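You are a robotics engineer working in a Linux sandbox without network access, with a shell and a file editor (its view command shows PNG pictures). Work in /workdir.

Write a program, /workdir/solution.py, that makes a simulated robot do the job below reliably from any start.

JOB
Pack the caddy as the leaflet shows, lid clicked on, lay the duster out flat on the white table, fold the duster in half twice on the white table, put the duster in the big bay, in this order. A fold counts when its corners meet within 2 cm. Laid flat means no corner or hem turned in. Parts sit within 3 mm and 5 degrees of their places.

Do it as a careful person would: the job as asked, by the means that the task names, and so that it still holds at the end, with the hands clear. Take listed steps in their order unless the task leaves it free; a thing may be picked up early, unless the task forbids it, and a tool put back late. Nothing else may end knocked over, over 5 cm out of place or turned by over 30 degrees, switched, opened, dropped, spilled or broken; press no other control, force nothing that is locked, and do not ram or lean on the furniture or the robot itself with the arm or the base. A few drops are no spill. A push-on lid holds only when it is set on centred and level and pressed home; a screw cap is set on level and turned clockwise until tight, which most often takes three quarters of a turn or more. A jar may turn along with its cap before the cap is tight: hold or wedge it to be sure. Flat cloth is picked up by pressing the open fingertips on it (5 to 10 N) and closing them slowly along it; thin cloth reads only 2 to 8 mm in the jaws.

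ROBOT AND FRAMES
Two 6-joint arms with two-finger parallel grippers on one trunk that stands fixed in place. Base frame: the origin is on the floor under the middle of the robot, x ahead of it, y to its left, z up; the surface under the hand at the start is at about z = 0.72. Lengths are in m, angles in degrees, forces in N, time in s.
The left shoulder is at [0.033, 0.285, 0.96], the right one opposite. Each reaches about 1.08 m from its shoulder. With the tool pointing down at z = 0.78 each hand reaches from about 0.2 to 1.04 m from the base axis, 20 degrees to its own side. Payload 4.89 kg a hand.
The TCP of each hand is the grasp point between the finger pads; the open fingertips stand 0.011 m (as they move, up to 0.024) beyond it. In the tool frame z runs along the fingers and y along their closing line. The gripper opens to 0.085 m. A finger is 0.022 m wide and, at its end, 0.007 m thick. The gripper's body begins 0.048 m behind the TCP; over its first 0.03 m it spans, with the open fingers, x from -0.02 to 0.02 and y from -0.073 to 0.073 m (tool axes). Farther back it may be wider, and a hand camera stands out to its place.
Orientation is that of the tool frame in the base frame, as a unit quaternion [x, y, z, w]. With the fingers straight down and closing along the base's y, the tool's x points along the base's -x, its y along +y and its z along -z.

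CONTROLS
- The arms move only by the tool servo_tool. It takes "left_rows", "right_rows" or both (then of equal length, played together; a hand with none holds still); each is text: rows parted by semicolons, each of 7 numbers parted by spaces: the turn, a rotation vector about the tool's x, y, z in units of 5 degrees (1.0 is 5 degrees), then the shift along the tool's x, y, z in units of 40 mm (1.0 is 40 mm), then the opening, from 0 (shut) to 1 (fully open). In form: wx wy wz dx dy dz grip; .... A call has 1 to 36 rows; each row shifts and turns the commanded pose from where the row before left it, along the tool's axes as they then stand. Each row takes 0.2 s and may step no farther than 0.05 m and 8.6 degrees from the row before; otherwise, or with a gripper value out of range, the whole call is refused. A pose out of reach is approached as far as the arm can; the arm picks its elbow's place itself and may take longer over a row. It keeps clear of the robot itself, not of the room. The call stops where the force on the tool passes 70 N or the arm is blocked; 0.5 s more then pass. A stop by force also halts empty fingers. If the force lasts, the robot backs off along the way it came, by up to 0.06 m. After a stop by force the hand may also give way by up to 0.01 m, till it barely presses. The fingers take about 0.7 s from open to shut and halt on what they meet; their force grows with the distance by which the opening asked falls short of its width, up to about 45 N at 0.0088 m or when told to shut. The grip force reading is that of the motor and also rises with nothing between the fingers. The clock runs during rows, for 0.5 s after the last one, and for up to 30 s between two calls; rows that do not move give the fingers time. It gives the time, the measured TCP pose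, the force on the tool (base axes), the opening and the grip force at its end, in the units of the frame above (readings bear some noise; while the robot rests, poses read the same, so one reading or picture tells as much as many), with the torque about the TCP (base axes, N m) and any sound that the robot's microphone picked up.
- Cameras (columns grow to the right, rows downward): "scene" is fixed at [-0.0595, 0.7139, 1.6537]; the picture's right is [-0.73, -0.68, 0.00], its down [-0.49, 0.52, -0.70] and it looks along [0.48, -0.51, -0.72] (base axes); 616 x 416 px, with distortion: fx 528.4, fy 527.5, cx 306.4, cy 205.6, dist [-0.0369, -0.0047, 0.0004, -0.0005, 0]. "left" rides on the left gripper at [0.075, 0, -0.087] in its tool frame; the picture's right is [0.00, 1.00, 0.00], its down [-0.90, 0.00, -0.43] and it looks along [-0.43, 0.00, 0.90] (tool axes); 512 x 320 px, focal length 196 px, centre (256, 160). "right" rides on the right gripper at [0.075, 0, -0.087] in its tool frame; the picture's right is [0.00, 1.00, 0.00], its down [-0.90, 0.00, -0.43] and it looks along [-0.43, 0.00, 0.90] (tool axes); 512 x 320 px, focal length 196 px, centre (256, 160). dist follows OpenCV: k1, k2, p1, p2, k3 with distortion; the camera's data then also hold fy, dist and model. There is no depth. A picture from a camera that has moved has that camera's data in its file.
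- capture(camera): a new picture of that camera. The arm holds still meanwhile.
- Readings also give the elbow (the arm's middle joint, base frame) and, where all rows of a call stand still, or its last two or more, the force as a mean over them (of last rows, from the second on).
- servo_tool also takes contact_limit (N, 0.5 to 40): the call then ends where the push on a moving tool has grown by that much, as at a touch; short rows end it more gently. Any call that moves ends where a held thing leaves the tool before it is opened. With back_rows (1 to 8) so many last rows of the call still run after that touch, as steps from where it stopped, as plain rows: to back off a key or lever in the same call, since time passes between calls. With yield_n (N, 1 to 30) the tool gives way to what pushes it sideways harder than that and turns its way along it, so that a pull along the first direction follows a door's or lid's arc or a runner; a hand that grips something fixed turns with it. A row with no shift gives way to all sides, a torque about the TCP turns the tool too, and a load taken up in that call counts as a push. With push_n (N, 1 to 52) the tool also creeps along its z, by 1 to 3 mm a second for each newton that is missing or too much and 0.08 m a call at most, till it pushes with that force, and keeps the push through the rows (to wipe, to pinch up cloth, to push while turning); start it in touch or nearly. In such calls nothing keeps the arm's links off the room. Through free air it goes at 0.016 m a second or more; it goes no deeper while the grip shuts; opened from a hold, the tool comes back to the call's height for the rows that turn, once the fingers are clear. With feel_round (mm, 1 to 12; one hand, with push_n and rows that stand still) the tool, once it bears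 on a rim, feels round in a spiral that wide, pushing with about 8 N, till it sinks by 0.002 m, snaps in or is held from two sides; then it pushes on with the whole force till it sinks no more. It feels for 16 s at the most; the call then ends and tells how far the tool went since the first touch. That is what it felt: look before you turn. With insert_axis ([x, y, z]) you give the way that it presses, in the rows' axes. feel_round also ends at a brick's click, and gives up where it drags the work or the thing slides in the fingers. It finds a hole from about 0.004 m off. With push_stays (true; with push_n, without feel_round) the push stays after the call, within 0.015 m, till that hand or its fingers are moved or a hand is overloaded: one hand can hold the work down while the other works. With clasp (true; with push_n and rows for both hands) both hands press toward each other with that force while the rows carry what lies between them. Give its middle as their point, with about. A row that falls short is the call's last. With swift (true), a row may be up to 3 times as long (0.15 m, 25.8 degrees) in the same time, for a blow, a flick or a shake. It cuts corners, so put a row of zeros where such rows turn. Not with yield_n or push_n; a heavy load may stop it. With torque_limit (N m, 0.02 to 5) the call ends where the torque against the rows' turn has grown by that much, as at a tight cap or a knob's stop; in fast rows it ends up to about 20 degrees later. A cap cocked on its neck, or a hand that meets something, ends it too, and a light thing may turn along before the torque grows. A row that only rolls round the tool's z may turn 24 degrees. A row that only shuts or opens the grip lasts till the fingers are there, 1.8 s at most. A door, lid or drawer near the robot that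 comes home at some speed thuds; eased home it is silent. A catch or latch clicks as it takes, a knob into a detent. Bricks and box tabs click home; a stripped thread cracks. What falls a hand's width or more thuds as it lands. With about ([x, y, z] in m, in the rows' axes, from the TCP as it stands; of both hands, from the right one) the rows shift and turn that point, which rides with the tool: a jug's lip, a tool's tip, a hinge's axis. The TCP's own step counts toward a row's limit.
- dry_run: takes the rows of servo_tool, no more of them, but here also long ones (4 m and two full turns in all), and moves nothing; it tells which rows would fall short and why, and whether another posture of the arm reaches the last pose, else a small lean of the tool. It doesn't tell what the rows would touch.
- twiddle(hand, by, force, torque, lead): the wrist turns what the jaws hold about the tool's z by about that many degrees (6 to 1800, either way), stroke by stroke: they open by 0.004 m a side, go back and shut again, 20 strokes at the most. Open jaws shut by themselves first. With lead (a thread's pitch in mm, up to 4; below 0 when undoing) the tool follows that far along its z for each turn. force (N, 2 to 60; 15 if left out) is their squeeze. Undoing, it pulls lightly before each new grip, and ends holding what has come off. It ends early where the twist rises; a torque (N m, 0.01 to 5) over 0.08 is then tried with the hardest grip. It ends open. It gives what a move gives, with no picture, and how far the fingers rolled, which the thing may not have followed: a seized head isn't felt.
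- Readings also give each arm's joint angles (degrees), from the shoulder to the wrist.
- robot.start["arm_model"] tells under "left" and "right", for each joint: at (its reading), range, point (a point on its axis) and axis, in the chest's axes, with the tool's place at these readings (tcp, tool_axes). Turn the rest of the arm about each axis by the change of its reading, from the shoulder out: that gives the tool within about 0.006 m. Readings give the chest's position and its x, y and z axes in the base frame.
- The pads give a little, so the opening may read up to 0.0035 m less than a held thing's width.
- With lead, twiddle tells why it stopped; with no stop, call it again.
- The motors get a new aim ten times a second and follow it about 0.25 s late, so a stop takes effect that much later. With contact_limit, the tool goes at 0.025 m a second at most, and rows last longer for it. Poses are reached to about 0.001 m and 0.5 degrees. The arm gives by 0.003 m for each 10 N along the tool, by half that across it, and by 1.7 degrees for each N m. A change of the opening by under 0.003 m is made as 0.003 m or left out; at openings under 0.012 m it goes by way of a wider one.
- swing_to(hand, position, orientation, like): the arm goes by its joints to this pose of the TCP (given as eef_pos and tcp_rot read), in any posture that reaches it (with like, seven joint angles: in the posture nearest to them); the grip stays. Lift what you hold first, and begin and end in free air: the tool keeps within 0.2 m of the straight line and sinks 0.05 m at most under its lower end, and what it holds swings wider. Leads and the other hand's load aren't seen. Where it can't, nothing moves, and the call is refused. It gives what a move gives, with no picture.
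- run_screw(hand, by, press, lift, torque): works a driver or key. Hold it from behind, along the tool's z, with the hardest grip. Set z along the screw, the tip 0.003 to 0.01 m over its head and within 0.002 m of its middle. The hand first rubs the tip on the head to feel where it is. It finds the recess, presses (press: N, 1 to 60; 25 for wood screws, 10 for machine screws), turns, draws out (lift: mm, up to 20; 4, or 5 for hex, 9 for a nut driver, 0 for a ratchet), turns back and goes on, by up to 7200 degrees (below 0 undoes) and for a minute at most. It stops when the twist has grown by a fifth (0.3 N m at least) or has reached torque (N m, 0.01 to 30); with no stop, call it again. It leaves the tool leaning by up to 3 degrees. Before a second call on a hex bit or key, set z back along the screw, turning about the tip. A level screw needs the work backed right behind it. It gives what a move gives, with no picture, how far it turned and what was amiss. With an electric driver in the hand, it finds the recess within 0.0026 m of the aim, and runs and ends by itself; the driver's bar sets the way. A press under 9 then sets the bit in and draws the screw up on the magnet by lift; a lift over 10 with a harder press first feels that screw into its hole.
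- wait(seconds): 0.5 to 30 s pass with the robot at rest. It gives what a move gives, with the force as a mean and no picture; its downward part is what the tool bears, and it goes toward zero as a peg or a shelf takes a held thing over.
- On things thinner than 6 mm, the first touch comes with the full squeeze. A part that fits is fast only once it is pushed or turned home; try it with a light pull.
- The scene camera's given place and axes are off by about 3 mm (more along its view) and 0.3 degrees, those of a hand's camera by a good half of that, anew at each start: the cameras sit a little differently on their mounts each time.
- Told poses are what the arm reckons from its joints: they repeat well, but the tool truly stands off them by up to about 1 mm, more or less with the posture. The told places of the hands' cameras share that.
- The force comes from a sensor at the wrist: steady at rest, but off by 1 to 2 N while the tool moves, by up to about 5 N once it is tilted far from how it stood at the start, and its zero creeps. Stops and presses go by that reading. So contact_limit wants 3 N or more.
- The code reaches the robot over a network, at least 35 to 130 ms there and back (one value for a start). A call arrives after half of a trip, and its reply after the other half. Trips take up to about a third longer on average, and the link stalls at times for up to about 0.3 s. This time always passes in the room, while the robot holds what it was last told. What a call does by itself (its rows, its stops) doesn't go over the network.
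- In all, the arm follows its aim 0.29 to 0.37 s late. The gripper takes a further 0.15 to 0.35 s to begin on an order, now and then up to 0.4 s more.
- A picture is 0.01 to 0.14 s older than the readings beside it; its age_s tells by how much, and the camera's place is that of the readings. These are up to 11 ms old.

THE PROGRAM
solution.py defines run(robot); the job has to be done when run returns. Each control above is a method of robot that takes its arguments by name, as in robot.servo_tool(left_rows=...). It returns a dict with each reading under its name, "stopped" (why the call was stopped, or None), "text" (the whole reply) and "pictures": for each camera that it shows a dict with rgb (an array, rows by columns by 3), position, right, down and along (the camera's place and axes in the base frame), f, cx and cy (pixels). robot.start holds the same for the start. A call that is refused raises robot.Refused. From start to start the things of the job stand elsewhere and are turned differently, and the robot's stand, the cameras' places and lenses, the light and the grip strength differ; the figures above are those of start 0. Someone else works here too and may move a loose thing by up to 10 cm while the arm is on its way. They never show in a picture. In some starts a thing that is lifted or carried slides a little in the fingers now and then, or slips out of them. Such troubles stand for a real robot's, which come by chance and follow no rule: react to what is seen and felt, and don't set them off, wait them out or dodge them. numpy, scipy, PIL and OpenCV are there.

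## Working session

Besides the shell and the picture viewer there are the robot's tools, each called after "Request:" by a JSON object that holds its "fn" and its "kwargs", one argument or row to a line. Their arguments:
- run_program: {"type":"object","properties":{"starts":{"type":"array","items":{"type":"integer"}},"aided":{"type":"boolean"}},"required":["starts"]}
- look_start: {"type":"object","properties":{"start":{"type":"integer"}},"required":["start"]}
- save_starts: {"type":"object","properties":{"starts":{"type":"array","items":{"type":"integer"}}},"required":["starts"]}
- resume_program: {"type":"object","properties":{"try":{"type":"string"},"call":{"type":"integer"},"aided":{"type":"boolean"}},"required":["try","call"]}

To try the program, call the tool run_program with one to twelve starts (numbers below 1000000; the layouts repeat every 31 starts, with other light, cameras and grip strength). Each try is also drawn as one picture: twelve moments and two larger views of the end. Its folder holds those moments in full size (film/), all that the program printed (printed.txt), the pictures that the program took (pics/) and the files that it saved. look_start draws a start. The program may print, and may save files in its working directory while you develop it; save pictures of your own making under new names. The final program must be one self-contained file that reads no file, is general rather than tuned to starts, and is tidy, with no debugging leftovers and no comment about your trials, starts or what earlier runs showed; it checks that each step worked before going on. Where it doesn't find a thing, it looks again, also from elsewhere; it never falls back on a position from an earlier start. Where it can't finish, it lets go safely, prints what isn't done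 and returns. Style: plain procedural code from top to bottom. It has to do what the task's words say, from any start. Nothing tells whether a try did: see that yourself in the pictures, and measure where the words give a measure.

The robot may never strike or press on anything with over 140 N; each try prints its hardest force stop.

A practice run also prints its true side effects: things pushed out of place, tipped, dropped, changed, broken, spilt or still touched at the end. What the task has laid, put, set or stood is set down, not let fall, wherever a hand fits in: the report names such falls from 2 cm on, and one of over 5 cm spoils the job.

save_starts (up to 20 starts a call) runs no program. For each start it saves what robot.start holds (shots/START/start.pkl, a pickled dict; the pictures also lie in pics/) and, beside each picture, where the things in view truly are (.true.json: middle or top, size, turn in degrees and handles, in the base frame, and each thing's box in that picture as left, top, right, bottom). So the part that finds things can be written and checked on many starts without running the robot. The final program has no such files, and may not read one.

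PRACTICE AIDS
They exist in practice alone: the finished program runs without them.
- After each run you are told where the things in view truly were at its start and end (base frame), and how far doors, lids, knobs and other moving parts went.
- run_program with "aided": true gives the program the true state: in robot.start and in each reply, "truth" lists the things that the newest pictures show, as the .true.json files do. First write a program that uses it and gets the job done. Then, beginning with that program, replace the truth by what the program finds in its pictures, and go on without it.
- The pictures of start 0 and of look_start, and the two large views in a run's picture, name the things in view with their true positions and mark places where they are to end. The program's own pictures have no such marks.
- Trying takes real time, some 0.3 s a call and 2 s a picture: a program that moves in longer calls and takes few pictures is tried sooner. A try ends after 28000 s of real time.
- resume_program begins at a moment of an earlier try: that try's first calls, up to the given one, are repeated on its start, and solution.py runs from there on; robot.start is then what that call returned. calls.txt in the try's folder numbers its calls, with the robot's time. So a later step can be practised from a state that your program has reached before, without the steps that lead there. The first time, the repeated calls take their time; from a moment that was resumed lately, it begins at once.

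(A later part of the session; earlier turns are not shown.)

```bash
cd /workdir; cat src/g_folds.py src/h_run.py
```

```text
# ---------------------------------------------------------------- folding over from the table's edge
# The strip is slid till its end overhangs the near edge. There one finger gets under both layers,
# so that they are taken without a crease, and the end is rolled over onto the far one.

SCOOP_GAP, SCOOP_LEAN = 0.07, 30.0
SCOOP_INSET, SCOOP_BITE = 0.056, 0.022
OVERHANG = 0.016
SCOOP_PATH = [(0.04, -0.026), (0.005, -0.026), (0.005, 0.006)]


def finger_pose(point, lean, gap, side, yaw=-90.0):
    """A hand that leans along its closing line, with the inner edge of its rear (-1) or front (1) fingertip at a point."""
    p = pose(point, point[2], yaw, lean * toward(yaw + 90))
    p[:3] -= axes(p) @ [0.0, side * gap / 2, tip_length(gap)]
    return p


def scooping(hand, y, beyond, above, gap=SCOOP_GAP):
    """A hand that leans ahead, with the lower fingertip this far beyond the table's near edge and above its top."""
    return finger_pose([now["edge"] - beyond, y, TABLE_Z + above], -SIDE[hand] * SCOOP_LEAN, gap, SIDE[hand], SIDE[hand] * 90)


def way_down(hand, y):
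    """The poses that bring a hand down beside the table's near edge."""
    beside = scooping(hand, y, *SCOOP_PATH[0])
    return [at_height(beside, 0.92), raised(beside, 0.05), beside]


def scooping_line(robot, hand, choices):
    """The first y of these at which a hand can get under what overhangs the table's edge, or None."""
    routes = ((y, way_down(hand, y) + [scooping(hand, y, 0.0, 0.005, 0.0)]) for y in choices)
    return next((y for y, route in routes if arms_can(robot, approach({})[:2] + [{hand: p} for p in route])), None)


def scoop(robot, hand, y, layers):
    """From beside the table, lift one finger under the cloth that overhangs, and shut the other on it.

    Tells whether the jaws hold all the layers, uncrumpled; if not, the hand has let go and drawn back."""
    go(robot, {hand: [scooping(hand, y, *station) for station in SCOOP_PATH[1:]]}, speed=0.06, rest=1)
    if layers == 4: snap(robot, hand); say("under")  # dev
    gaps = np.linspace(SCOOP_GAP, 0.0, 13)
    shutting = [scooping(hand, y, *SCOOP_PATH[-1], gap) for gap in gaps]
    play(robot, {hand: list(zip(shutting, [*gaps[1:], 0.0]))})
    set_jaws(robot, [hand], 0.0)
    log("SCOOP", layers, width(hand)); snap(robot, hand)  # dev
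    if 0.0006 + 0.0005 * layers < width(hand) < 0.002 + 0.001 * layers:
        return True
    play(robot, {hand: list(zip(shutting[::-1], [*gaps[-2::-1], SCOOP_GAP]))})
    go(robot, {hand: [scooping(hand, y, 0.04, SCOOP_PATH[-1][1]), way_down(hand, y)[0]]}, 0.02, speed=0.1)
    return False


def shove(robot, place, across, legs):
    """Press two fingertips on the folded duster, either side of a place, and slide it over the table by these shifts and turns."""
    half_turn = sum(spin for _, spin in legs) / 2
    p = tips_pose(place, TABLE_Z + 0.008, wrap(heading(across) + half_turn - 115, 180) + 25 - half_turn, (0.0, 0.0), SCOOP_GAP)
    go(robot, routes_of(approach({"right": p})), 0.02, opening=SCOOP_GAP)
    press_evenly(robot, "right", p, dict(pleat_grip(place, across, SCOOP_GAP), push=6))
    for shift, spin in legs:
        shares = np.linspace(0.0, 1.0, math.ceil(max(length(shift) / 0.012, abs(spin) / 6)) + 2)[1:]
        play(robot, {"right": [(where("right") + pose(shift, 0.0, spin) * share, SCOOP_GAP) for share in shares]}, push_n=6, push_stays=True)
    go(robot, {"right": raised(where("right"), 0.05)}, 0.03)


def last_fold(sheet):
    """The middle of the sheet's last fold, and the way that it faces."""
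    sides = np.roll(sheet["corners"], -1, axis=0) - sheet["corners"]
    i = np.argmin([leftward(unit(side)) @ now["spine"] for side in sides])
    return sheet["corners"][i] + sides[i] / 2, -leftward(unit(sides[i] - sides[i - 2]))


def turn_to(robot, sheet, facing, pivot, middle):
    """Slide the folded duster to a pivot, turn it there till its last fold faces a heading, and slide its middle to a place.

    It is turned too far and back again, which takes the twist out of the cloth between the fingertips."""
    out = last_fold(sheet)[1]
    spin = wrap(facing - heading(out))
    beyond = float(np.clip(spin / 4, -12, 12))
    legs = [(pivot - sheet["middle"], 0.0), (np.zeros(2), spin + beyond), (middle - pivot, 0.0), (np.zeros(2), -beyond)]
    shove(robot, sheet["middle"], leftward(out), legs)
    now["spine"], now["open"], now["duster"] = toward(facing), spun(now["open"], spin), middle


def feel_edge(robot, y):
    """Note where the table's near edge is, by a light touch."""
    beside = scooping("right", y, 0.02, -0.012)
    go(robot, {"right": [at_height(beside, 0.92), raised(beside, 0.04), beside]}, opening=SCOOP_GAP, rest=1)
    if not move(robot, {"right": shifted(beside, [0.04, 0.0])}, speed=0.015, contact_limit=3):
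        raise Trouble("the table's edge is not to be felt")
    now["edge"] += where("right")[0] - beside[0] - 0.02
    log("EDGE", now["edge"] - TRUTH.get("white table", {"top": [0, 0]})["top"][0] + 0.304)  # dev
    go(robot, {"right": [scooping("right", y, 0.015, above) for above in (-0.012, 0.08)]}, 0.02)


def ends_of(sheet):
    """The near and the far end of a strip that lies along x, each as its right and its left corner."""
    by_x = sheet["corners"][np.argsort(sheet["corners"][:, 0])]
    return [end[np.argsort(end[:, 1])] for end in (by_x[:2], by_x[2:])]


def slide_over_edge(robot):
    """Draw the strip toward the robot till its end overhangs. Gives its two open corners."""
    for leeway in (1.0, 1.0, 1.0, 1.5, 2.0):
        near, far = ends_of(measure_sheet(robot, 1))
        way = unit(far[1] - near[1])
        lacking = far[1, 0] - DUSTER_SIDE * way[0] - (now["edge"] - OVERHANG)
        log("OVER", length(far[1] - near[1]), lacking, heading(way))  # dev
        if abs(lacking) < 0.004 * leeway and abs(heading(way)) < 3 * leeway:
            return near[1], far[1]
        place = far[1] - way * (DUSTER_SIDE - 0.075) - leftward(way) * DUSTER_SIDE / 4
        shove(robot, place, leftward(way), [([-lacking - 0.08 * way[1], 0.16 * way[1]], -heading(way))])
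        now["duster"] = np.array([now["edge"] + 0.145, far[:, 1].mean()])
    raise Trouble("the duster would not lie at the table's edge")


def scoop_strip(robot):
    """Take the strip's near end in the right hand. Gives the y of the grip and the two open corners."""
    for _ in range(3):
        near, far = slide_over_edge(robot)
        y = near[1] - SCOOP_INSET
        go(robot, {"right": way_down("right", y)}, opening=SCOOP_GAP, rest=1)
        log("NEAR", near, K()[np.argsort(K()[:, 0])[:2]])  # dev
        near = corner_near(snap(robot, "right"), np.array([now["edge"] - 0.008, near[1]]), (toward(180), toward(90)))
        log("NEAR", near)  # dev
        if scoop(robot, "right", y, 2):
            return y, near, far
        shove(robot, now["duster"] + [0.06, 0.0], toward(90), [(np.array([0.05, 0.0]), 0.0)])
    raise Trouble("the duster's end was not caught")


def corner_near(view, corner, ways):
    """Where a corner of the duster shows in a close view, given where it is expected and the ways out across its two edges."""
    outline = duster_outline([view], corner, 0.06)
    for out, along in (ways, ways[::-1]) if outline is not None else ():
        edge = outline[(np.abs((outline - corner) @ along + 0.02) < 0.011) & (np.abs((outline - corner) @ out) < 0.02)]
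        if len(edge) > 15:
            corner = corner + out * np.median((edge - corner) @ out)
    return corner


def rolling(start, end, back, twist):
    """The poses that roll a held end over from start to above end, where the hand leans back and is turned by so much.

    On the way up it is turned further, so that the free corner beside it comes over as well."""
    stations = ((0.04, 0.035, SCOOP_LEAN, 10), (0.22, 0.075, 0.0, 30), (0.48, 0.08, -30.0, 30), (0.8, 0.055, -back, 0), (1.0, 0.032, -back, 0), (1.0, 0.014, -back, 0))
    if now.get("route"): stations = ROUTES[now["route"]] + stations[3:]  # dev
    return [finger_pose([*(start + (end - start) * share), TABLE_Z + height], lean, 0.0, -1, twist * share + lead - 90) for share, height, lean, lead in stations]


def lean_back_at(place):
    """How far the right hand can lean back over a place."""
    return next((back for back in range(35, -11, -5) if reachable("right", finger_pose([place[0] + 0.03, place[1], TABLE_Z + 0.02], -back, 0.0, -1))), -15)


def fold_over(robot, y, near, far):
    """Lay the open corner of the held end on the far one, which is watched on the way. Gives where that lies.

    A strip that reaches too far for the hand to lean back over its end is first pulled nearer."""
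    twist = 2 * heading(far - near)
    jutting = spun([SCOOP_BITE, near[1] - y], twist)
    pulls = np.outer([0.0, 0.025, 0.045, 0.065, 0.085], toward(170 + twist / 2))
    pull = next((pull for pull in pulls if lean_back_at(far + pull - jutting) >= 30), pulls[-1])
    start, far = np.array([now["edge"] - 0.005, y]) + pull, far + pull
    back = lean_back_at(far - jutting)
    if pull.any():
        carry_through(robot, [{"right": finger_pose([*start, TABLE_Z + 0.014], SCOOP_LEAN, 0.0, -1)}], 0.06)
    say("pull"); cycles(robot, start, far - jutting, back, twist)  # dev
    carry_through(robot, [{"right": p} for p in rolling(start, far - jutting, back, twist)[:4]], 0.08)
    log("FAR", far, K()[np.argsort(K()[:, 2])[:2]])  # dev
    far = corner_near(snap(robot, "right"), far - [0.004, 0.0], (toward(twist / 2), toward(90 + twist / 2)))
    end = far - jutting
    log("FAR", far, pull, back, twist)  # dev
    carry_through(robot, [{"right": p} for p in rolling(start, end, back, twist)[4:]], 0.06, 0.008)
    snap(robot, "right"); say("land")  # dev
    gaps, low = np.linspace(0.0, 0.024, 5), 0.0115 + 0.031 * max(0.0, -math.radians(back))
    leaving = [finger_pose([*(end + toward(twist) * ahead), TABLE_Z + height], -back, gap, 1, twist - 90) for ahead, height, gap in
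               [(0.001, low, gap) for gap in gaps] + [(0.029, low, gaps[-1]), (0.038, 0.06, gaps[-1])]]
    play(robot, {"right": list(zip(leaving, [*gaps[1:], gaps[-1]]))})
    go(robot, {"right": leaving[-2:]}, 0.02, speed=0.06)
    snap(robot, "right"); say("left")  # dev
    now["spine"], now["open"], now["duster"] = toward(180), toward(45), far - 0.083
    return far


def make_sure_of_fold(sheet, folds):
    """A fold that misses its mark leaves the outline too large or notched, or the top layer rumpled."""
    wanted = np.array([0.5, 0.5, 1.0, 1.0] if folds == 1 else [0.5] * 4) * DUSTER_SIDE - 0.0015
    log("CHECK", folds, np.sort(sheet["sides"]) - wanted, sheet["corner gaps"], sheet["hem gaps"]); meet("fold%d" % folds, False); rumpled(now["view"], sheet["outline"])  # dev
    if GO_ON and np.abs(np.sort(sheet["sides"]) - wanted).max() < 0.012 * folds and (folds == 2 or now["rough"] < 250): return sheet  # dev
    if (np.abs(np.sort(sheet["sides"]) - wanted).max() > 0.0085 or sheet["corner gaps"].max() > 0.011 or sheet["hem gaps"].max() > 0.0045
            or rumpled(now["view"], sheet["outline"])):
        raise Trouble("the corners did not meet in fold %d" % folds)
    return sheet


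def fold_again(robot, sheet):
    """Fold the strip in half and give it as it then lies. Where the robot stands too near to the table for a scoop, it takes a pleat."""
    y = scooping_line(robot, "right", now["spot"][1] + np.array([0.03, 0.08, 0.11]))
    turn_to(robot, sheet, -90.0, now["spot"], np.array([now["spot"][0], now["spot"][1] if y is None else y - 0.03]))
    if y is None:
        return fold_in_half(robot, measure_sheet(robot, 1), 2)
    feel_edge(robot, y)
    far = fold_over(robot, *scoop_strip(robot))
    sheet = measure_sheet(robot, 2)
    beyond, bottom = np.sort(np.linalg.norm(sheet["corners"][np.argsort(-sheet["corners"][:, 1])[:2]] - far, axis=1))
    log("LANDED", beyond, bottom)  # dev
    if GO_ON: return sheet  # dev
    if beyond > 0.015 or bottom > DUSTER_SIDE / 2 + 0.005:
        raise Trouble("the corners did not meet in fold 2")
    return sheet


# ---------------------------------------------------------------- into the bay
# Each station of the route gives a distance back from where the corners are let go, a height and a lean.

CORNER_OVERHANG, BAY_REACH = 0.03, 0.085
BAY_ROUTE = [(0.24, 0.27, 0.0), (0.235, 0.235, 0.0), (0.13, 0.125, -15.0), (0.045, 0.04, -30.0), (0.0, 0.02, -30.0)]


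def corner_over_edge(robot, sheet, y):
    """Turn the folded duster till its four corners point at the robot, and slide them over the table's edge. Gives their y."""
    for _ in range(3):
        i = np.argmax(sheet["corners"] @ now["open"])
        out = unit(unit(sheet["corners"][i] - sheet["corners"][i - 1]) + unit(sheet["corners"][i] - sheet["corners"][i - 3]))
        spin, reach = wrap(180 - heading(out)), (sheet["corners"][i] - sheet["middle"]) @ out + 0.003
        now["duster"] = np.array([now["edge"] - CORNER_OVERHANG + reach, y])
        shift = now["duster"] - sheet["middle"]
        log("CORNER", spin, shift, sheet["corners"][i], K().mean(0))  # dev
        if abs(spin) < 8 and abs(shift[0]) < 0.005 and abs(shift[1]) < 0.02:
            return sheet["corners"][i, 1]
        shove(robot, sheet["middle"], leftward(out), [(np.zeros(2), spin * 1.04), (shift, 0.0)])
        say("edge")  # dev
        sheet, now["open"] = measure_sheet(robot, 2), toward(180)
    raise Trouble("the duster would not lie at the table's edge")


def scoop_corners(robot, sheet, line):
    """Take the four corners of the folded duster in one hand."""
    for _ in range(3):
        y = corner_over_edge(robot, sheet, line)
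        go(robot, routes_of(approach({})[:2]), 0.03)
        go(robot, {PACKER: way_down(PACKER, y)}, opening=SCOOP_GAP, rest=1)
        snap(robot, PACKER); say("ready")  # dev
        if scoop(robot, PACKER, y, 4):
            return
        shove(robot, now["duster"] + [0.02, 0.0], toward(90), [(np.array([0.05, 0.0]), 0.0)])
        now["duster"] = now["duster"] + [0.05, 0.0]
        sheet = make_sure_of_fold(measure_sheet(robot, 2), 2)
    raise Trouble("the duster's corners were not caught")


def put_in_bay(robot, sheet):
    """Scoop the folded duster up by its four corners, and draw it down across the bay from corner to corner."""
    caddy = now["places"]["caddy"]
    bay, yaw = in_base(caddy, BAY_MIDDLE), caddy[2] + 45
    line = scooping_line(robot, PACKER, caddy[1] - np.array([0.35, 0.3, 0.4]))
    if line is None:
        return pinch_into_bay(robot, sheet)
    scoop_corners(robot, sheet, line)
    say("scoop")  # dev
    way, held = toward(yaw + 90), tips(PACKER)[:2]
    goal = bay + way * BAY_REACH
    stations = [finger_pose([held[0] + ahead, held[1], TABLE_Z + height], lean, 0.0, 1, 90.0) for ahead, height, lean in ((0.0, 0.04, -SCOOP_LEAN), (0.1, 0.27, 0.0))]
    stations += [finger_pose([*(goal - way * back), TABLE_Z + height], lean, 0.0, 1, yaw) for back, height, lean in BAY_ROUTE]
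    stations = [leaned_to_reach(PACKER, p) for p in stations]
    carry_through(robot, [{PACKER: p} for p in stations[:3]], 0.1)
    say("hang"); snap(robot, PACKER)  # dev
    carry_through(robot, [{PACKER: p} for p in stations[3:]], 0.08, 0.008)
    say("land"); snap(robot, PACKER)  # dev
    gaps = np.linspace(0.0, 0.028, 5)
    leaving = [finger_pose([*goal, TABLE_Z + BAY_ROUTE[-1][1]], BAY_ROUTE[-1][2], gap, 1, yaw) for gap in gaps]
    play(robot, {PACKER: list(zip(leaving, [*gaps[1:], gaps[-1]]))})
    go(robot, {PACKER: [leaving[-1] + [*way * ahead, up, 0, 0, 0] for ahead, up in ((0.022, 0.008), (0.045, 0.06))]}, 0.02, speed=0.06)
    snap(robot, PACKER)  # dev


def pinch_into_bay(robot, sheet):
    """Turn the folded duster on the table, take it by its last fold, and trail it over the wall into the bay."""
    caddy = now["places"]["caddy"]
    bay, way = in_base(caddy, BAY_MIDDLE), toward(caddy[2] + 90)
    start = bay + way * ((now["spot"] - bay) @ way + 0.05)
    turn_to(robot, sheet, heading(way), start, start)
    sheet = measure_sheet(robot, 2)
    meet("turned", False)  # dev
    corners = sheet["corners"]
    middles = (corners + np.roll(corners, -1, axis=0)) / 2
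    i = np.argmax(middles @ way)
    out = -leftward(unit(corners[i - 3] - corners[i]))
    grip = edge_grip(middles[i], out, 4, 0.01, 0.06)
    goal = bay + way * ((grip["at"] - sheet["middle"]) @ out + 0.012)
    run, wall = (goal - grip["at"]) @ way, (goal - bay) @ way + 0.1
    route = [(0.3, run * 0.3 - 0.02, 0.02), (1.0, run - 0.06, 0.055), (1.0, wall - 0.045, 0.055), (1.0, 0.045, 0.03)]
    lay = take_hold(robot, [plan_lay({PACKER: grip}, heading(way) - heading(out), way, goal, route, floor=FLOOR_Z, into=["caddy"])])
    log_halves("pinch", lay, 2)  # dev
    carry_through(robot, stations_of(lay), 0.09, 0.008)
    snap(robot, PACKER); log_halves("land", lay, 2)  # dev
    let_go(robot, dict(lay, stroke=0.078))
    log_halves("end", lay, 2)  # dev


def make_sure_of_bay(robot):
    """The duster has to lie between the bay's walls, and still as a neat square."""
    caddy = now["places"]["caddy"]
    bay = in_base(caddy, BAY_MIDDLE)
    view = overhead(robot, bay, 0.3, -90.0, 12.0, PACKER)
    outline = duster_outline([view], bay, 0.2, FLOOR_Z + 0.01)
    if outline is None:
        raise Trouble("the duster did not get into the bay")
    sheet, now["duster"] = fit_sheet(outline), outline.mean(0)
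    log("BAY", sheet["sides"] - DUSTER_SIDE / 2, sheet["corner gaps"], sheet["hem gaps"], np.abs(spun(outline - bay, -caddy[2])).max(0)); rumpled(view, outline, FLOOR_Z + 0.01); meet("bay")  # dev
    if GO_ON: raise Trouble("again")  # dev
    if (np.any(np.abs(spun(outline - bay, -caddy[2])) > np.array(BAY_SIZE) / 2 + 0.01) or sheet["corner gaps"].max() > 0.018
            or np.abs(sheet["sides"] - DUSTER_SIDE / 2).max() > 0.025 or rumpled(view, outline, FLOOR_Z + 0.01)):
        raise Trouble("the duster does not lie neatly in the bay")


def lift_to_spot(robot, place):
    """Pinch up the duster at a place on or beside the caddy, and lay it down on the work spot."""
    caddy, lays = now["places"]["caddy"], []
    way = toward(caddy[2] - 90)
    floor = (FLOOR_Z if abs((place - caddy[:2]) @ way) < CADDY_SIZE[1] / 2 else TABLE_Z) + 0.006
    route = [(0.0, 0.0, 0.2), (0.0, 0.0, 0.41), (0.5, 0.1, 0.41), (1.0, 0.2, 0.36), (1.0, 0.13, 0.2)]
    for aside in [np.zeros(2)] + [0.04 * toward(degrees) for degrees in range(0, 360, 90)]:
        for further in (0.12, 0.04, -0.04, -0.12):
            grip = dict(pleat_grip(place + aside, -way, 0.05), floor=floor)
            lays.append(plan_lay({PACKER: grip}, 0.0, way, now["spot"] + way * further, route, into=["caddy"]))
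    hang_and_lay(robot, take_hold(robot, [dict(lay, cost=cost + now["chance"].uniform(0, 6)) for cost, lay in enumerate(lays) if lay]))
    now["open"] = np.zeros(2)


def fetch_back(robot):
    """Bring a duster that lies by the caddy, or at the table's edge, back to the work spot."""
    caddy = now["places"]["caddy"]
    spot = in_base(caddy, [0.0, -0.12])
    outline = duster_outline([overhead(robot, spot, 0.42, -90.0, 0.0, PACKER)], spot, 0.3)
    if outline is not None and outline[:, 1].mean() > caddy[1] - 0.24:
        return lift_to_spot(robot, outline.mean(0))
    outline = look_at_duster(robot)
    if outline[:, 0].min() < now["edge"] + 0.01:
        place = outline.mean(0)
        shove(robot, place, toward(90), [(np.array([max(0.08, now["spot"][0] - place[0]), 0.0]), 0.0)])
        now["duster"] = now["spot"]


# ---------------------------------------------------------------- the job

def stow_duster(robot):
    """Lay out the duster, fold it twice and put it in the bay. A step that fails starts all that over, while there is time."""
    for attempt in range(ATTEMPTS):
        try:
            if attempt:
                fetch_back(robot)
            sheet = lay_out_flat(robot)
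            meet("flat", False)  # dev
            sheet = make_sure_of_fold(fold_in_half(robot, sheet, 1), 1)
            sheet = make_sure_of_fold(fold_again(robot, sheet), 2)
            put_in_bay(robot, sheet)
            return make_sure_of_bay(robot)
        except Trouble as trouble:
            log("TROUBLE", trouble); meet("trouble", False)  # dev
            drop_everything(robot)
            if attempt == ATTEMPTS - 1 or now["clock"] > PATIENCE - 250:
                raise trouble


def withdraw(robot):
    """Lower whatever is still held till it touches, let it go, and take both hands away."""
    for hand in HANDS:
        if now["opening"][hand] < 0.001 < width(hand):
            move(robot, {hand: leaned_to_reach(hand, at_height(where(hand), TABLE_Z + 0.02))}, contact_limit=4)
            set_jaws(robot, [hand], min(FULL_OPEN, width(hand) + 0.012))
    move(robot, {hand: [leaned_to_reach(hand, at_height(where(hand), max(0.95, where(hand)[2]))), rest_pose(hand)] for hand in HANDS})


def run(robot):
    begin(robot)
    undone = "The caddy is not packed, and the duster is not folded and put away"
    try:
        pack_caddy(robot)
        undone = "The duster is not folded and put away"
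        find_work_spot(robot)
        stow_duster(robot)
    except (Trouble, robot.Refused) as trouble:
        print("%s: %s." % (undone, trouble))
    withdraw(robot)
```

```bash
cd /workdir; sed -n 288,402p src/f_duster.py; cat src/e_duster_look.py
```

```text
    for hand in ends: snap(robot, hand)  # dev
    for hand, place in places.items():
        if 0 < span_of(lay) < 0.25:
            go(robot, {other: leaned_to_reach(other, shifted(raised(p, 0.06), unit((p - ends[hand])[:2]) * 0.1)) for other, p in ends.items()}, 0.03)
        stroke_flat(robot, hand, ends[hand], dict(stroke_over(place["at"] - place["out"] * LET_GO_BACK, place["out"], lay["stroke"]), floor=lay["floor"], step=LET_GO_STEP))


def tip_over(robot, lay):
    """Open the jaws forward and lay the pleat that stands in them down with the rear fingers."""
    ends = {hand: where(hand) for hand in lay["grips"]}
    places = {hand: {"at": tips(hand)[:2], "out": stroke_way(lay, hand), "step": 0.0} for hand in ends}
    for hand in ends: snap(robot, hand)  # dev
    play(robot, {hand: sweep(hand, p, places[hand], 0.0, 0.04, 0.008) for hand, p in ends.items()})
    arc = [(0.0, 0.014), (0.011, 0.013), (0.02, 0.006), (0.024, -0.003)]
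    go(robot, {hand: [raised(shifted(where(hand), places[hand]["out"] * ahead), up) for ahead, up in arc] for hand in ends}, 0.02, speed=0.04, rest=1)
    go(robot, {hand: leaned_to_reach(hand, raised(where(hand), 0.06)) for hand in ends}, 0.03)
    for hand in ends: snap(robot, hand)  # dev


def drop_everything(robot):
    """Lift whatever cloth is held, lay it down on the work spot, and raise the open hands."""
    holding = [hand for hand in HANDS if 0.0005 < width(hand) and now["opening"][hand] < 0.001]
    if holding:
        lifted = {hand: leaned_to_reach(hand, at_height(where(hand), max(TABLE_Z + 0.38, where(hand)[2]))) for hand in HANDS}
        way = now["spot"] + [0.12, 0.0] - np.mean([lifted[hand][:2] for hand in holding], axis=0)
        move(robot, lifted, speed=0.15)
        move(robot, {hand: leaned_to_reach(hand, shifted(where(hand), way)) if hand in holding else rest_pose(hand) for hand in HANDS}, speed=0.15)
        move(robot, {hand: leaned_to_reach(hand, at_height(shifted(where(hand), [-0.22, 0.0]), TABLE_Z + 0.04)) for hand in holding}, speed=0.15)
        now["duster"], now["open"] = now["spot"], np.zeros(2)
    set_jaws(robot, HANDS, 0.06, 2)
    move(robot, {hand: leaned_to_reach(hand, at_height(where(hand), max(0.86, where(hand)[2]))) for hand in HANDS})


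# ---------------------------------------------------------------- laying the duster out

ATTEMPTS, PATIENCE = 12, 2000


def overhead(robot, spot, height=0.5, yaw=0.0, slant=0.0, hand="right"):
    routes = {other: viewpoint(hand, spot, height, yaw, slant) if other == hand else rest_pose(other) for other in HANDS}
    go(robot, {other: [leaned_to_reach(other, at_height(where(other), max(where(other)[2], min(p[2], 0.92)))), p] for other, p in routes.items()},
       0.03, opening=FULL_OPEN, rest=2)
    return snap(robot, hand)


def find_work_spot(robot):
    """Note where the white table is clear, and the middle of a clear stretch that is as near to both arms as can be."""
    caddy = now["places"]["caddy"][:2]
    grid = make_grid(caddy + [-0.45, -1.0], caddy + [0.55, -0.13], 0.005)
    clear = np.zeros(grid["shape"], bool)
    for ahead in (-0.08, 0.16):
        colour, seen = from_above(overhead(robot, caddy + [ahead, -0.46]), grid, TABLE_Z)
        white = (np.abs(depth_and_hue(colour)[0]) < 0.13) & (colour.mean(-1) > 0.45)
        clear |= seen & (white | ndimage.binary_dilation(yellowness(colour) > 0.5, iterations=3))
    clear = ndimage.binary_fill_holes(clear) & ~ndimage.binary_opening(~clear, iterations=2)
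    now["heap"], now["clear"] = None, (grid, clear)
    for room in ((84, 88), (80, 80), (72, 72)):
        spots = grid_places(grid)[ndimage.minimum_filter(clear, room, mode="constant")]
        if len(spots):
            now["spot"] = now["duster"] = spots[np.argmin(np.linalg.norm(spots - [0.47, 0.1], axis=1))]
            line = now["spot"] - np.outer(np.arange(0.0, 0.5, 0.002), [1.0, 0.0])
            now["edge"] = np.median([line[np.argmax(grid_sample(grid, clear, line + [0.0, aside]) < 0.5), 0] for aside in (-0.15, 0.0, 0.15)])
            log("SPOT", now["edge"] - TRUTH.get("white table", {"top": [0, 0]})["top"][0] + 0.304, now["spot"], now["spot"] - TRUTH.get("white table", {"top": [0, 0]})["top"][:2], room)  # dev
            return
    raise Trouble("there is no room on the table for the duster")


def shows_whole(view, outline):
    rim = with_height(outline + 0.008 * np.array([unit(point) for point in outline - outline.mean(0)]), CLOTH_Z)
    return sample(view["free"], project(view, rim)).min() > 0.99


def look_at_duster(robot, yaw=0.0, slant=0.0, nearest=0.49):
    """The duster's outline, seen whole from above if that can be had."""
    outline = None
    for height in (nearest, nearest + 0.03, 0.6):
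        view = now["view"] = overhead(robot, now["duster"], height, yaw, slant)
        outline = duster_outline([view], now["duster"], 0.45)
        if outline is not None:
            now["duster"] = (outline.min(0) + outline.max(0)) / 2
            if shows_whole(view, outline):
                break
    if outline is None:
        raise Trouble("the duster is not to be seen")
    return outline


def corner_doubt(corner):
    """Near 0 for a clean corner of the duster; larger where it looks more like the end of a fold."""
    return abs(corner["angle"] - 90) / 20 + corner["blunt"] / 0.004 + corner["crooked"] / 0.002


def outline_grip(outline, near, out, top_only, bite=BITE):
    """A grip where a line through `near` along `out` leaves the outline."""
    aside, ahead = np.abs((outline - near) @ leftward(out)), (outline - near) @ out
    edge, farthest = [ahead[(aside < half) & (np.abs(ahead) < 0.07)].max(initial=-0.02) for half in (0.0015, 0.012)]
    return edge_grip(near + out * edge, out, 1, *((-0.01, TOP_BITE) if top_only else (farthest - edge + 0.01, bite)))


def hem_ends(outline, corner, way):
    """From a corner, the point of the outline that is farthest along one of its hems, and how good a line the two make."""
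    walk = outline[(corner["index"] + way * np.arange(min(480, len(outline) * 2 // 3))) % len(outline)]
    along = fit_line(walk[4:max(60, int(1000 * corner["hems"][way < 0]))])[1]
    forward, inward = (walk - corner["point"]) @ along, (walk - corner["point"]) @ leftward(along) * way
    worth = np.where(np.hypot(forward, inward) < DUSTER_SIDE + 0.012, forward - np.abs(inward), -1.0)
    worth += 0.5 * np.minimum.accumulate(np.minimum(0.0, inward + 0.01 + 0.08 * forward))
    best = int(np.argmax(worth))
    return walk[best], float(worth[best])


def opening_lays(outline, top_only):
    """Two-handed lays by a corner and a point as far as can be along one of its hems."""
    lays, corners = [], outline_corners(outline)
    for corner in corners:
        for side in (1, -1):


# ---------------------------------------------------------------- seeing the duster

DUSTER_SIDE = 0.33
CLOTH_Z = TABLE_Z + 0.002


def yellowness(colour):
    """About 0 on the table and 1 on the duster."""
    red, green, blue = np.moveaxis(colour, -1, 0)
    depth = (green - blue) / (green + blue + 0.05)
    hue = (red - green) / np.maximum(red - blue, 0.02)
    return np.clip(depth / 0.6, 0, 1) * np.clip((0.5 - hue) / 0.1, 0, 1)


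def duster_outline(views, middle, half=0.36, z=CLOTH_Z, enough=0.4):
    """The duster's outline on the table as points 1 mm apart, anticlockwise; None if it does not show."""
    grid = make_grid(middle - half, middle + half, 0.001)
    least, seen = np.ones(grid["shape"], np.float32), np.zeros(grid["shape"], bool)
    for view in views:
        colour, shown = from_above(view, grid, z)
        least = np.where(shown, np.minimum(least, yellowness(colour)), least)
        seen |= shown
    mask = (cv2.GaussianBlur(least * seen, (0, 0), 1.0) > enough).astype(np.uint8)
    contours = cv2.findContours(mask, cv2.RETR_EXTERNAL, cv2.CHAIN_APPROX_NONE)[0]
    if not contours or max(map(cv2.contourArea, contours)) < 14000 * half:
        return None
    contour = max(contours, key=cv2.contourArea)
    points = ndimage.gaussian_filter1d(grid_places(grid, contour[:, 0, ::-1]), 1.5, axis=0, mode="wrap")
    points = points if signed_area(points) > 0 else points[::-1]
    closed = np.vstack([points, points[:1]])
    run = np.concatenate([[0], np.cumsum(np.linalg.norm(np.diff(closed, axis=0), axis=1))])
    return np.stack([np.interp(np.arange(0, run[-1], 0.001), run, c) for c in closed.T], 1)


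def rumpled(view, outline, z=CLOTH_Z):
    """Whether thin shadows well inside the outline tell of a corner that is turned under the top layer or over it."""
    grid = make_grid(outline.min(0) - 0.005, outline.max(0) + 0.005, 0.001)
    inside = cv2.fillPoly(np.zeros(grid["shape"], np.uint8), [np.round((outline - grid["low"]) / 0.001).astype(np.int32)[:, ::-1]], 1)
    light = np.log(from_above(view, grid, z)[0][..., :2].mean(-1) + 0.02)
    shadows = cv2.GaussianBlur(light, (0, 0), 5) - cv2.GaussianBlur(light, (0, 0), 1.3) > 0.06
    now["rough"] = int(shadows[ndimage.distance_transform_edt(inside) > 16].sum()); log("ROUGH", now["rough"])  # dev
    return shadows[ndimage.distance_transform_edt(inside) > 16].sum() > 250


def signed_area(points):
    following = np.roll(points, -1, axis=0)
    return 0.5 * float(np.sum(points[:, 0] * following[:, 1] - points[:, 1] * following[:, 0]))


def fit_line(points):
    """A line's middle, its direction from the first point to the last, and the worst misfit."""
    middle = points.mean(0)
    direction = np.linalg.svd(points - middle, full_matrices=False)[2][0]
    direction = direction * np.sign(direction @ (points[-1] - points[0]))
    return middle, direction, float(np.abs((points - middle) @ leftward(direction)).max())


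def crossing(a, along_a, b, along_b):
    return a + along_a * ((b - a) @ leftward(along_b)) / (along_a @ leftward(along_b))


def outline_corners(outline):
    """The outline's points that jut out, each with its angle, its bluntness and its two hems."""
    count = len(outline)
    before, after = np.roll(outline, 16, axis=0) - outline, np.roll(outline, -16, axis=0) - outline
    angles = np.degrees(np.arctan2(after[:, 0] * before[:, 1] - after[:, 1] * before[:, 0], (after * before).sum(1))) % 360
    corners = []
    for i in np.flatnonzero((angles == ndimage.minimum_filter1d(angles, 25, mode="wrap")) & (angles < 150)):
        sides = [outline[(i + way * np.arange(min(320, count // 2))) % count] for way in (1, -1)]
        lines = [fit_line(side[4:28]) for side in sides]
        angle = (heading(lines[1][1]) - heading(lines[0][1])) % 360
        if not 15 < angle < 160:
            continue
        tip = crossing(*lines[0][:2], *lines[1][:2])
        hems = [next((n for n in range(20, len(side), 5) if fit_line(side[4:n])[2] > 0.0025), len(side)) / 1000 for side in sides]
        corners.append({"index": i, "point": outline[i], "tip": tip, "angle": angle, "out": -unit(lines[0][1] + lines[1][1]),
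                        "blunt": float(np.linalg.norm(outline - tip, axis=1).min()), "crooked": max(lines[0][2], lines[1][2]),
                        "hems": hems, "ways": [lines[0][1], lines[1][1]]})
    return corners


def fit_sheet(outline):
    """The four-sided figure that the outline follows, and how far the cloth falls short of it."""
    box = cv2.boxPoints(cv2.minAreaRect(outline.astype(np.float32))).astype(float)
    corners = box if signed_area(box) > 0 else box[::-1]
    for band in (0.03, 0.012, 0.006):
        lines = []
        for a, b in zip(corners, np.roll(corners, -1, axis=0)):
            along, across = (outline - a) @ unit(b - a) / length(b - a), (outline - a) @ leftward(unit(b - a))
            near = (along > 0.1) & (along < 0.9) & (np.abs(across) < band)
            lines.append(fit_line(outline[near][np.argsort(along[near])])[:2] if near.sum() > 30 else (a, unit(b - a)))
        fitted = np.array([crossing(*lines[i - 1], *lines[i]) for i in range(4)])
        if np.abs(fitted - corners).max() < 0.04:
            corners = fitted
    following = np.roll(corners, -1, axis=0)
    hems = [a + np.linspace(0.15, 0.85, 30)[:, None] * (b - a) for a, b in zip(corners, following)]
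    return {"corners": corners, "middle": corners.mean(0), "sides": np.linalg.norm(following - corners, axis=1),
            "area": signed_area(outline), "outline": outline,
            "tips": np.array([outline[np.argmax(outline @ out)] + 0.003 * out for out in map(unit, corners - corners.mean(0))]),
            "corner gaps": np.array([np.linalg.norm(outline - c, axis=1).min() for c in corners]),
            "hem gaps": np.array([np.linalg.norm(outline[:, None] - hem, axis=2).min(0).max() for hem in hems])}
```

```bash
cd /workdir; cat src/a_motion.py; cat dev/lab.py; cat dev/x24.py dev/x21.py; cat dev/build.py
```

```text
"""Pack the polishing caddy, then lay out the duster, fold it twice and put it in the big bay."""
import math

import cv2
import numpy as np
from scipy import ndimage
from scipy.optimize import least_squares
from scipy.spatial.transform import Rotation

HANDS = ("left", "right")
SIDE = {"left": 1.0, "right": -1.0}
TABLE_Z = 0.72
FULL_OPEN = 0.085
CAMERA_ON_TOOL = np.array([0.075, 0.0, -0.087])

# What the program knows: the newest readings, what each hand was last told, and what it has seen.
now = {}


class Trouble(Exception):
    """A step that could not be done."""


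# ---------------------------------------------------------------- geometry
# A pose is [x, y, z, yaw, lean x, lean y]: the TCP, the turn about the fingers' axis (0: closing
# along the base's y), and the degrees by which the fingers point ahead and to the left of down.

def unit(v):
    v = np.asarray(v, float)
    return v / max(np.linalg.norm(v), 1e-12)


def length(v):
    return float(np.linalg.norm(v))


def heading(v):
    return math.degrees(math.atan2(v[1], v[0]))


def toward(degrees):
    return np.array([math.cos(math.radians(degrees)), math.sin(math.radians(degrees))])


def leftward(v):
    return np.array([-v[1], v[0]])


def wrap(angle, period=360.0):
    return (angle + period / 2) % period - period / 2


def turn(vector_in_degrees):
    return Rotation.from_rotvec(vector_in_degrees, degrees=True).as_matrix()


def pose(xy, z, yaw=0.0, lean=(0.0, 0.0)):
    return np.array([xy[0], xy[1], z, yaw, lean[0], lean[1]], float)


def raised(p, by):
    return p + [0, 0, by, 0, 0, 0]


def at_height(p, z):
    return raised(p, z - p[2])


def shifted(p, by):
    return p + [by[0], by[1], 0, 0, 0, 0]


def spun(v, degrees):
    v, (c, s) = np.asarray(v, float), toward(degrees)
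    return np.stack([c * v[..., 0] - s * v[..., 1], s * v[..., 0] + c * v[..., 1]], -1)


def axes(p):
    return turn([p[5], -p[4], 0]) @ turn([0, 0, p[3]]) @ np.diag([-1.0, 1.0, -1.0])


def pose_from_axes(position, frame, near_yaw):
    z = frame[:, 2]
    lean = unit(z[:2]) * math.degrees(math.atan2(length(z[:2]), -z[2]))
    upright = turn([lean[1], -lean[0], 0]).T @ frame
    return pose(position, position[2], near_yaw + wrap(heading(-upright[:, 0]) - near_yaw), lean)


def tip_length(width):
    """How far the fingertips stand beyond the TCP at an opening; they swing on an arc."""
    return math.sqrt(0.057 ** 2 - (width / 2 - 0.006) ** 2) - 0.0327


def tips_pose(xy, z, yaw, lean, gap):
    """The pose that puts the lowest edge of the fingertips at height z over xy."""
    p = pose(xy, z, yaw, lean)
    frame = axes(p)
    p[:3] -= frame[:, 2] * tip_length(gap)
    return raised(p, 0.011 * abs(frame[2, 0]) + (gap / 2 + 0.007) * abs(frame[2, 1]))


def arm_stretch(hand, p):
    """For a pose: how far the wrist is from the shoulder, and the angle of the last joint."""
    frame = axes(p)
    wrist = p[:3] - 0.242 * frame[:, 2] - now["shoulder"][hand]
    offset = math.degrees(math.asin(min(1.0, 0.134 / length(wrist[:2]))))
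    ahead = toward(heading(wrist) + SIDE[hand] * offset)
    across = np.append(leftward(ahead), 0.0)
    link = unit(np.cross(frame[:, 2], across))
    inner = wrist - 0.1 * link
    roll = math.degrees(math.atan2(-link @ frame[:, 1], -link @ frame[:, 0]))
    rough = p[3] - heading(ahead)
    return math.hypot(inner[:2] @ ahead, inner[2]), rough + wrap(roll - rough)


def reachable(hand, p):
    stretch, roll = arm_stretch(hand, p)
    return 0.165 < stretch < 0.805 and abs(roll) < 168


def outward(hand, p):
    return unit(p[:2] - now["shoulder"][hand][:2])


def leaned_to_reach(hand, p):
    """The pose, with the fingers pointing away from the shoulder or toward it as far as is needed to reach it."""
    way = outward(hand, p) * (1 if arm_stretch(hand, p)[0] > 0.5 else -1)
    for extra in range(0, 46, 3):
        leaned = np.concatenate([p[:4], p[4:] + extra * way])
        if 0.16 < arm_stretch(hand, leaned)[0] < 0.8:
            break
    return leaned


def level_poses(hand, xy, z, yaw, gap, lean=(0.0, 0.0), stroke=(0.0, 0.0), most=35):
    """The poses that have both fingertips level over xy and stay in reach through a stroke, the most upright first."""
    for extra in sorted(range(-most, most + 1, 5), key=abs):
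        p = tips_pose(xy, z, yaw, np.array(lean) + toward(yaw) * extra, gap)
        if reachable(hand, p) and reachable(hand, shifted(p, stroke)):
            yield p


def level_pose(*arguments):
    return next(level_poses(*arguments), None)


def rest_pose(hand):
    return pose([0.45, 0.45 if hand == "left" else -0.57], 1.08)


# ---------------------------------------------------------------- moving

def note(reply):
    now.update({key: value for key, value in reply.items() if key != "pictures"})
    now["clicks"] += sum(sound in line for line in reply.get("text", "").splitlines() if line.startswith("heard")
                         for sound in ("snap", "click"))
    return reply


def where(hand):
    frame = Rotation.from_quat(now[hand + "_tcp_rot"]).as_matrix()
    return pose_from_axes(np.array(now[hand + "_eef_pos"]), frame, now["yaw"][hand])


def tips(hand):
    p = where(hand)
    return p[:3] + axes(p)[:, 2] * tip_length(width(hand))


def width(hand):
    return now[hand + "_grip_width"]


def force(hand):
    return np.array(now[hand + "_force"])


def row_text(a, b, opening):
    frame = axes(a)
    spin = Rotation.from_matrix(frame.T @ axes(b)).as_rotvec(degrees=True) / 5
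    shift = frame.T @ (b[:3] - a[:3]) / 0.04
    return " ".join("%.5f" % v for v in (*spin, *shift, min(1.0, max(0.0, opening / FULL_OPEN))))


def play(robot, paths, **options):
    """Play, for each hand, a list of (pose, opening), one a row. Gives why it stopped, or None."""
    count = len(next(iter(paths.values())))
    last = {hand: where(hand) for hand in paths}
    for first in range(0, count, 36):
        rows = {}
        for hand, path in paths.items():
            texts = []
            for p, opening in path[first:first + 36]:
                texts.append(row_text(last[hand], p, opening))
                last[hand], now["opening"][hand] = p, opening
            rows[hand + "_rows"] = ";".join(texts)
        reply = note(robot.servo_tool(**rows, **options))
        for hand in paths:
            now["yaw"][hand] = (now["yaw"][hand] + last[hand][3]) / 2
            now["yaw"][hand] = where(hand)[3]
        if reply["stopped"]:
            return reply["stopped"]
    return None


def move(robot, routes, speed=0.22, rest=0, opening=None, **options):
    """Move the hands together through their lists of poses, with a soft start and end."""
    routes = {hand: np.vstack([where(hand), route]) for hand, route in routes.items()}
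    cost = np.zeros(len(next(iter(routes.values()))) - 1)
    for route in routes.values():
        legs = np.diff(route, axis=0)
        turning = np.abs(legs[:, 3]) + np.linalg.norm(legs[:, 4:], axis=1)
        cost = np.maximum(cost, np.maximum(np.linalg.norm(legs[:, :3], axis=1) / (0.2 * speed), turning / 8.3))
    marks = np.concatenate([[0.0], np.cumsum(cost + 1e-6)])
    strides = np.ones(max(1, math.ceil(marks[-1])))
    if marks[-1] > 2:
        strides = np.concatenate([[0.5], strides[1:], [0.5]])
    times = np.cumsum(np.concatenate([strides, np.zeros(rest)])) / strides.sum() * marks[-1]
    paths = {}
    for hand, route in routes.items():
        gap = now["opening"][hand] if opening is None else opening
        paths[hand] = [(p, gap) for p in np.stack([np.interp(times, marks, c) for c in route.T], 1)]
    return play(robot, paths, **options)


def miss(hand, p):
    """How far the hand is from a pose, with 1 degree counted as 1 mm."""
    error = where(hand) - p
    return max(length(error[:3]), length(error[3:]) / 1000)


def go(robot, routes, within=0.008, **options):
    """Move through free air and make sure that the hands got there."""
    stopped = move(robot, routes, **options)
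    if stopped and "left the tool" in stopped and min(now["opening"][hand] for hand in routes) > 0.004:
        stopped = move(robot, routes, **options)
    ends = {hand: np.atleast_2d(route)[-1] for hand, route in routes.items()}
    if not stopped and any(miss(hand, end) > within - 0.002 for hand, end in ends.items()):
        stopped = move(robot, ends, **{**options, "rest": 1})
    if stopped or any(miss(hand, end) > within for hand, end in ends.items()):
        raise Trouble("the arm did not get where it was sent" + (" (%s)" % stopped if stopped else ""))


def set_jaws(robot, hands, opening, rows=1, **options):
    paths = {}
    for hand in hands:
        gaps = np.linspace(min(width(hand), FULL_OPEN), opening, rows + 1)[1:]
        paths[hand] = [(where(hand), gap) for gap in gaps]
    return play(robot, paths, **options)


def begin(robot):
    now.clear()
    now.update({"clicks": 0, "places": {}, "feet": {}, "in holder": {"brush", "stick"}, "packed": [], "jaws off": 0.0, "felt": 0.0,
                "spine": np.zeros(2), "open": np.zeros(2), "last way": np.zeros(2), "chance": np.random.default_rng(0)})
    note(robot.start)
    now["mount"] = {hand: np.zeros(6) for hand in HANDS}
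    now["yaw"] = {hand: 0.0 for hand in HANDS}
    now["opening"] = {hand: FULL_OPEN for hand in HANDS}
    chest = np.array(robot.start["chest position"])
    now["shoulder"] = {hand: chest + [0.06, 0.42 * SIDE[hand], 0.0] for hand in HANDS}
    for hand in HANDS:
        if hand not in robot.start.get("pictures", {}): learn_tint(hand, np.uint8([[[230, 215, 200]]])); continue  # dev
        learn_tint(hand, robot.start["pictures"][hand]["rgb"])
import os
def K():
    return np.array(TRUTH.setdefault('duster', {'own_corners': np.zeros((4, 3)).tolist(), 'top_z': 0, 'lies_open': 0})['own_corners'])
def meet(tag, say=True):
    k = K()
    text = '%s %s z%s %s %s' % (tag, sorted(round(length(k[i] - k[j]) * 1000) for i in range(4) for j in range(i)), np.round(k[:, 2] * 1000 - 720).astype(int).tolist(), TRUTH['duster']['lies_open'], TRUTH['duster']['top_z'])
    log('MEET', text)
    if say: print(text)
def lab_begin(robot, caddy, holder, spot):
    begin(robot)
    now['opening'] = {h: FULL_OPEN for h in HANDS}
    for h in HANDS: now['yaw'][h] = where(h)[3]
    now['spot'] = now['duster'] = np.array(spot); now['heap'] = None; now['held'] = []; now['open sides'] = []
    now['packed'] = list(PARTS); note_caddy(np.array(caddy)); now['feet'] = {n: PARTS[n]['rest'] for n in PARTS}; now['places']['holder'] = np.array(holder)
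    grid = make_grid(np.array(caddy[:2]) + [-0.195, -0.86], np.array(caddy[:2]) + [0.41, -0.2], 0.005); now['clear'] = (grid, np.ones(grid['shape'], bool))
def pop():
    lines = open('/workdir/dev/queue.txt').read().strip().split('\n')
    open('/workdir/dev/queue.txt', 'w').write('\n'.join(lines[1:]) + '\n')
    print(lines[0]); log('PARAMS', lines[0])
    V = eval('dict(%s)' % lines[0]); globals().update({k: v for k, v in V.items() if k.isupper()})
    return V
def log_sheet(sheet):
    log("SHEET", sheet["area"] / DUSTER_SIDE ** 2, sheet["sides"], sheet["corner gaps"], sheet["hem gaps"], true_skew(sheet), np.round(K()[:, 2] * 1000 - 720))
def no_packing(robot):
    find_parts(robot, ("holder", "cork", "tin", "lid"), find_caddy(robot))
    for n in ('brush', 'stick'): now['places'].pop(n)
def log_measure(sheet, heights):
    k = K(); k = k[[np.argmin(np.linalg.norm(k[:, :2] - c, axis=1)) for c in sheet['corners']]]
    log("SHEET2", sheet["area"] / DUSTER_SIDE ** 2, sheet["sides"], sheet["corner gaps"], 'h', np.round(heights * 1000), 'true', np.round(k[:, 2] * 1000 - 720), np.round((k[:, :2] - sheet['corners']) * 1000))
def log_halves(tag, lay, layers):
    k = K(); hand = next(iter(lay['grips'])); c = np.mean([tips(h) for h in lay['grips']], 0)
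    out = spun(lay['grips'][hand]['out'], where(hand)[3] - lay['poses'][hand][3])
    if tag in ("land", "end"): out = lay["way"]
    if tag == 'pinch': now['k order'] = np.lexsort(((k[:, :2] - c[:2]) @ out, (k[:, :2] - c[:2]) @ leftward(out) * (layers == 1) > 0))
    q = k[now['k order']]
    text = '%s %s' % (tag, ' '.join('(%d %d %d)' % (round((x - c)[:2] @ out * 1000), round((x - c)[:2] @ leftward(out) * 1000), round(x[2] * 1000 - 720)) for x in q))
    log('HALVES', text)
    if now.get('say'): print('  ', text, [width(h) for h in lay['grips']])
def log_uncurl(tip):
    kind, k0, mid = now['uncurl']; i = int(np.argmin(np.linalg.norm(k0[:, :2] - tip, axis=1))); k = K(); o = unit(k0[i, :2] - mid)
    log('UNCURL', kind, i, 'z', round(k0[i, 2] * 1000 - 720), round(k[i, 2] * 1000 - 720), 'out', round((k - k0)[i, :2] @ o * 1000), 'aside', round((k - k0)[i, :2] @ leftward(o) * 1000), 'aim', round((tip - k0[i, :2]) @ o * 1000), 'top', TRUTH['duster']['top_z'])
def spread(n):
    k = K(); d = sorted(length(k[i] - k[j]) for i in range(4) for j in range(i))
    return d[1] if n == 1 else d[-1]
def say(tag):
    k = K(); log('SAY %-6s' % tag, ' '.join('(%d %d %d)' % tuple(np.round(q * 1000 - [0, 0, 720])) for q in k), 'top', TRUTH['duster']['top_z'], 'spread', round(spread(2) * 1000), now['clock'])
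LIMIT = 1e9; GO_ON = False; CYCLES = False
ROUTES = {
 'base': ((0.04, 0.035, 30, 0), (0.22, 0.08, 5, 0), (0.48, 0.085, -30, 0)),
 'tw30': ((0.04, 0.035, 30, 10), (0.22, 0.075, 0, 30), (0.48, 0.08, -30, 30)),
 'early': ((0.03, 0.03, 10, 0), (0.15, 0.05, -45, 0), (0.45, 0.055, -45, 0)),
 'earlytw': ((0.03, 0.03, 10, 15), (0.15, 0.05, -45, 30), (0.45, 0.055, -45, 25)),
 'mid': ((0.04, 0.035, 30, 0), (0.28, 0.105, -15, 15), (0.48, 0.115, -40, 15)),
}
def cycles(robot, start, end, back, twist):
    R = np.random.default_rng(int(now['clock'] * 100))
    if CYCLES and not now.get('cycled'):
        now['cycled'] = True
        for name in ['base'] + list(R.permutation(['tw30', 'earlytw', 'mid'])):
            now['route'] = str(name)
            carry_through(robot, [{"right": p} for p in rolling(start, end, back, twist)[:4]], 0.1)
            snap(robot, 'right'); _views[-1]['tag'] = str(name); say(name)
            _views[-1]['scene'] = cv2.imencode('.png', robot.capture(camera='scene')['pictures']['scene']['rgb'])[1]
            carry_through(robot, [{'right': finger_pose([*(start + (end - start) * s), TABLE_Z + h], lean, 0.0, -1)} for s, h, lean in ((0.48, 0.1, -10), (0.15, 0.06, 15), (-0.005, 0.014, 30))], 0.18)
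    now['route'] = str(R.choice(['tw30', 'earlytw'])) if CYCLES else None
    log('ROUTE', now['route'])
WHOLE_BITE = 0.045; LET_GO_BACK = 0.0; LET_GO_STEP = -0.002
def lay_variant(sheet):
    global WHOLE_BITE, LET_GO_BACK, LET_GO_STEP
    r = np.random.default_rng(int(now['clock'] * 100)).integers(2, size=3)
    WHOLE_BITE, LET_GO_BACK, LET_GO_STEP = (0.045, 0.034)[r[0]], (0.0, 0.009)[r[1]], (-0.002, -0.0007)[r[2]]
    log('VARIANT', *r, sheet['area'] / DUSTER_SIDE ** 2)
GO_ON = CYCLES = True; LIMIT = 1120
def run(robot):
    global GO_ON, CYCLES
    lab_begin(robot, [0.558, 0.26, 0.0], [0.7, 0.102, 0.0], [0.575, -0.1855]); now['edge'] = 0.357; now['spine'] = toward(0); now['say'] = True
    now['duster'] = np.array([0.6, -0.155]); say('start')
    sheet = pickle.load(open('/workdir/dev/sheet319.pkl', 'rb'))
    GO_ON = True
    sheet = make_sure_of_fold(fold_again(robot, sheet), 2); say('fold2')
    put_in_bay(robot, sheet); say('bay')
    try: make_sure_of_bay(robot)
    except Trouble as t: drop_everything(robot)
    fetch_back(robot); look_at_duster(robot); say('back')
import sys,glob
parts=[a for a in sys.argv[1:] if a!='final']
src=sorted(glob.glob('/workdir/src/*.py'))
s=''.join(open(f).read() for f in src)
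if 'final' in sys.argv:
    s=''.join(l for l in s.splitlines(True) if not l.rstrip().endswith('# dev'))
else:
    s+=''.join('\n\n'+open(f).read() for f in parts)+open('/workdir/dev/wrap.py').read()
open('/workdir/solution.py','w').write(s)
compile(s,'solution.py','exec')
```

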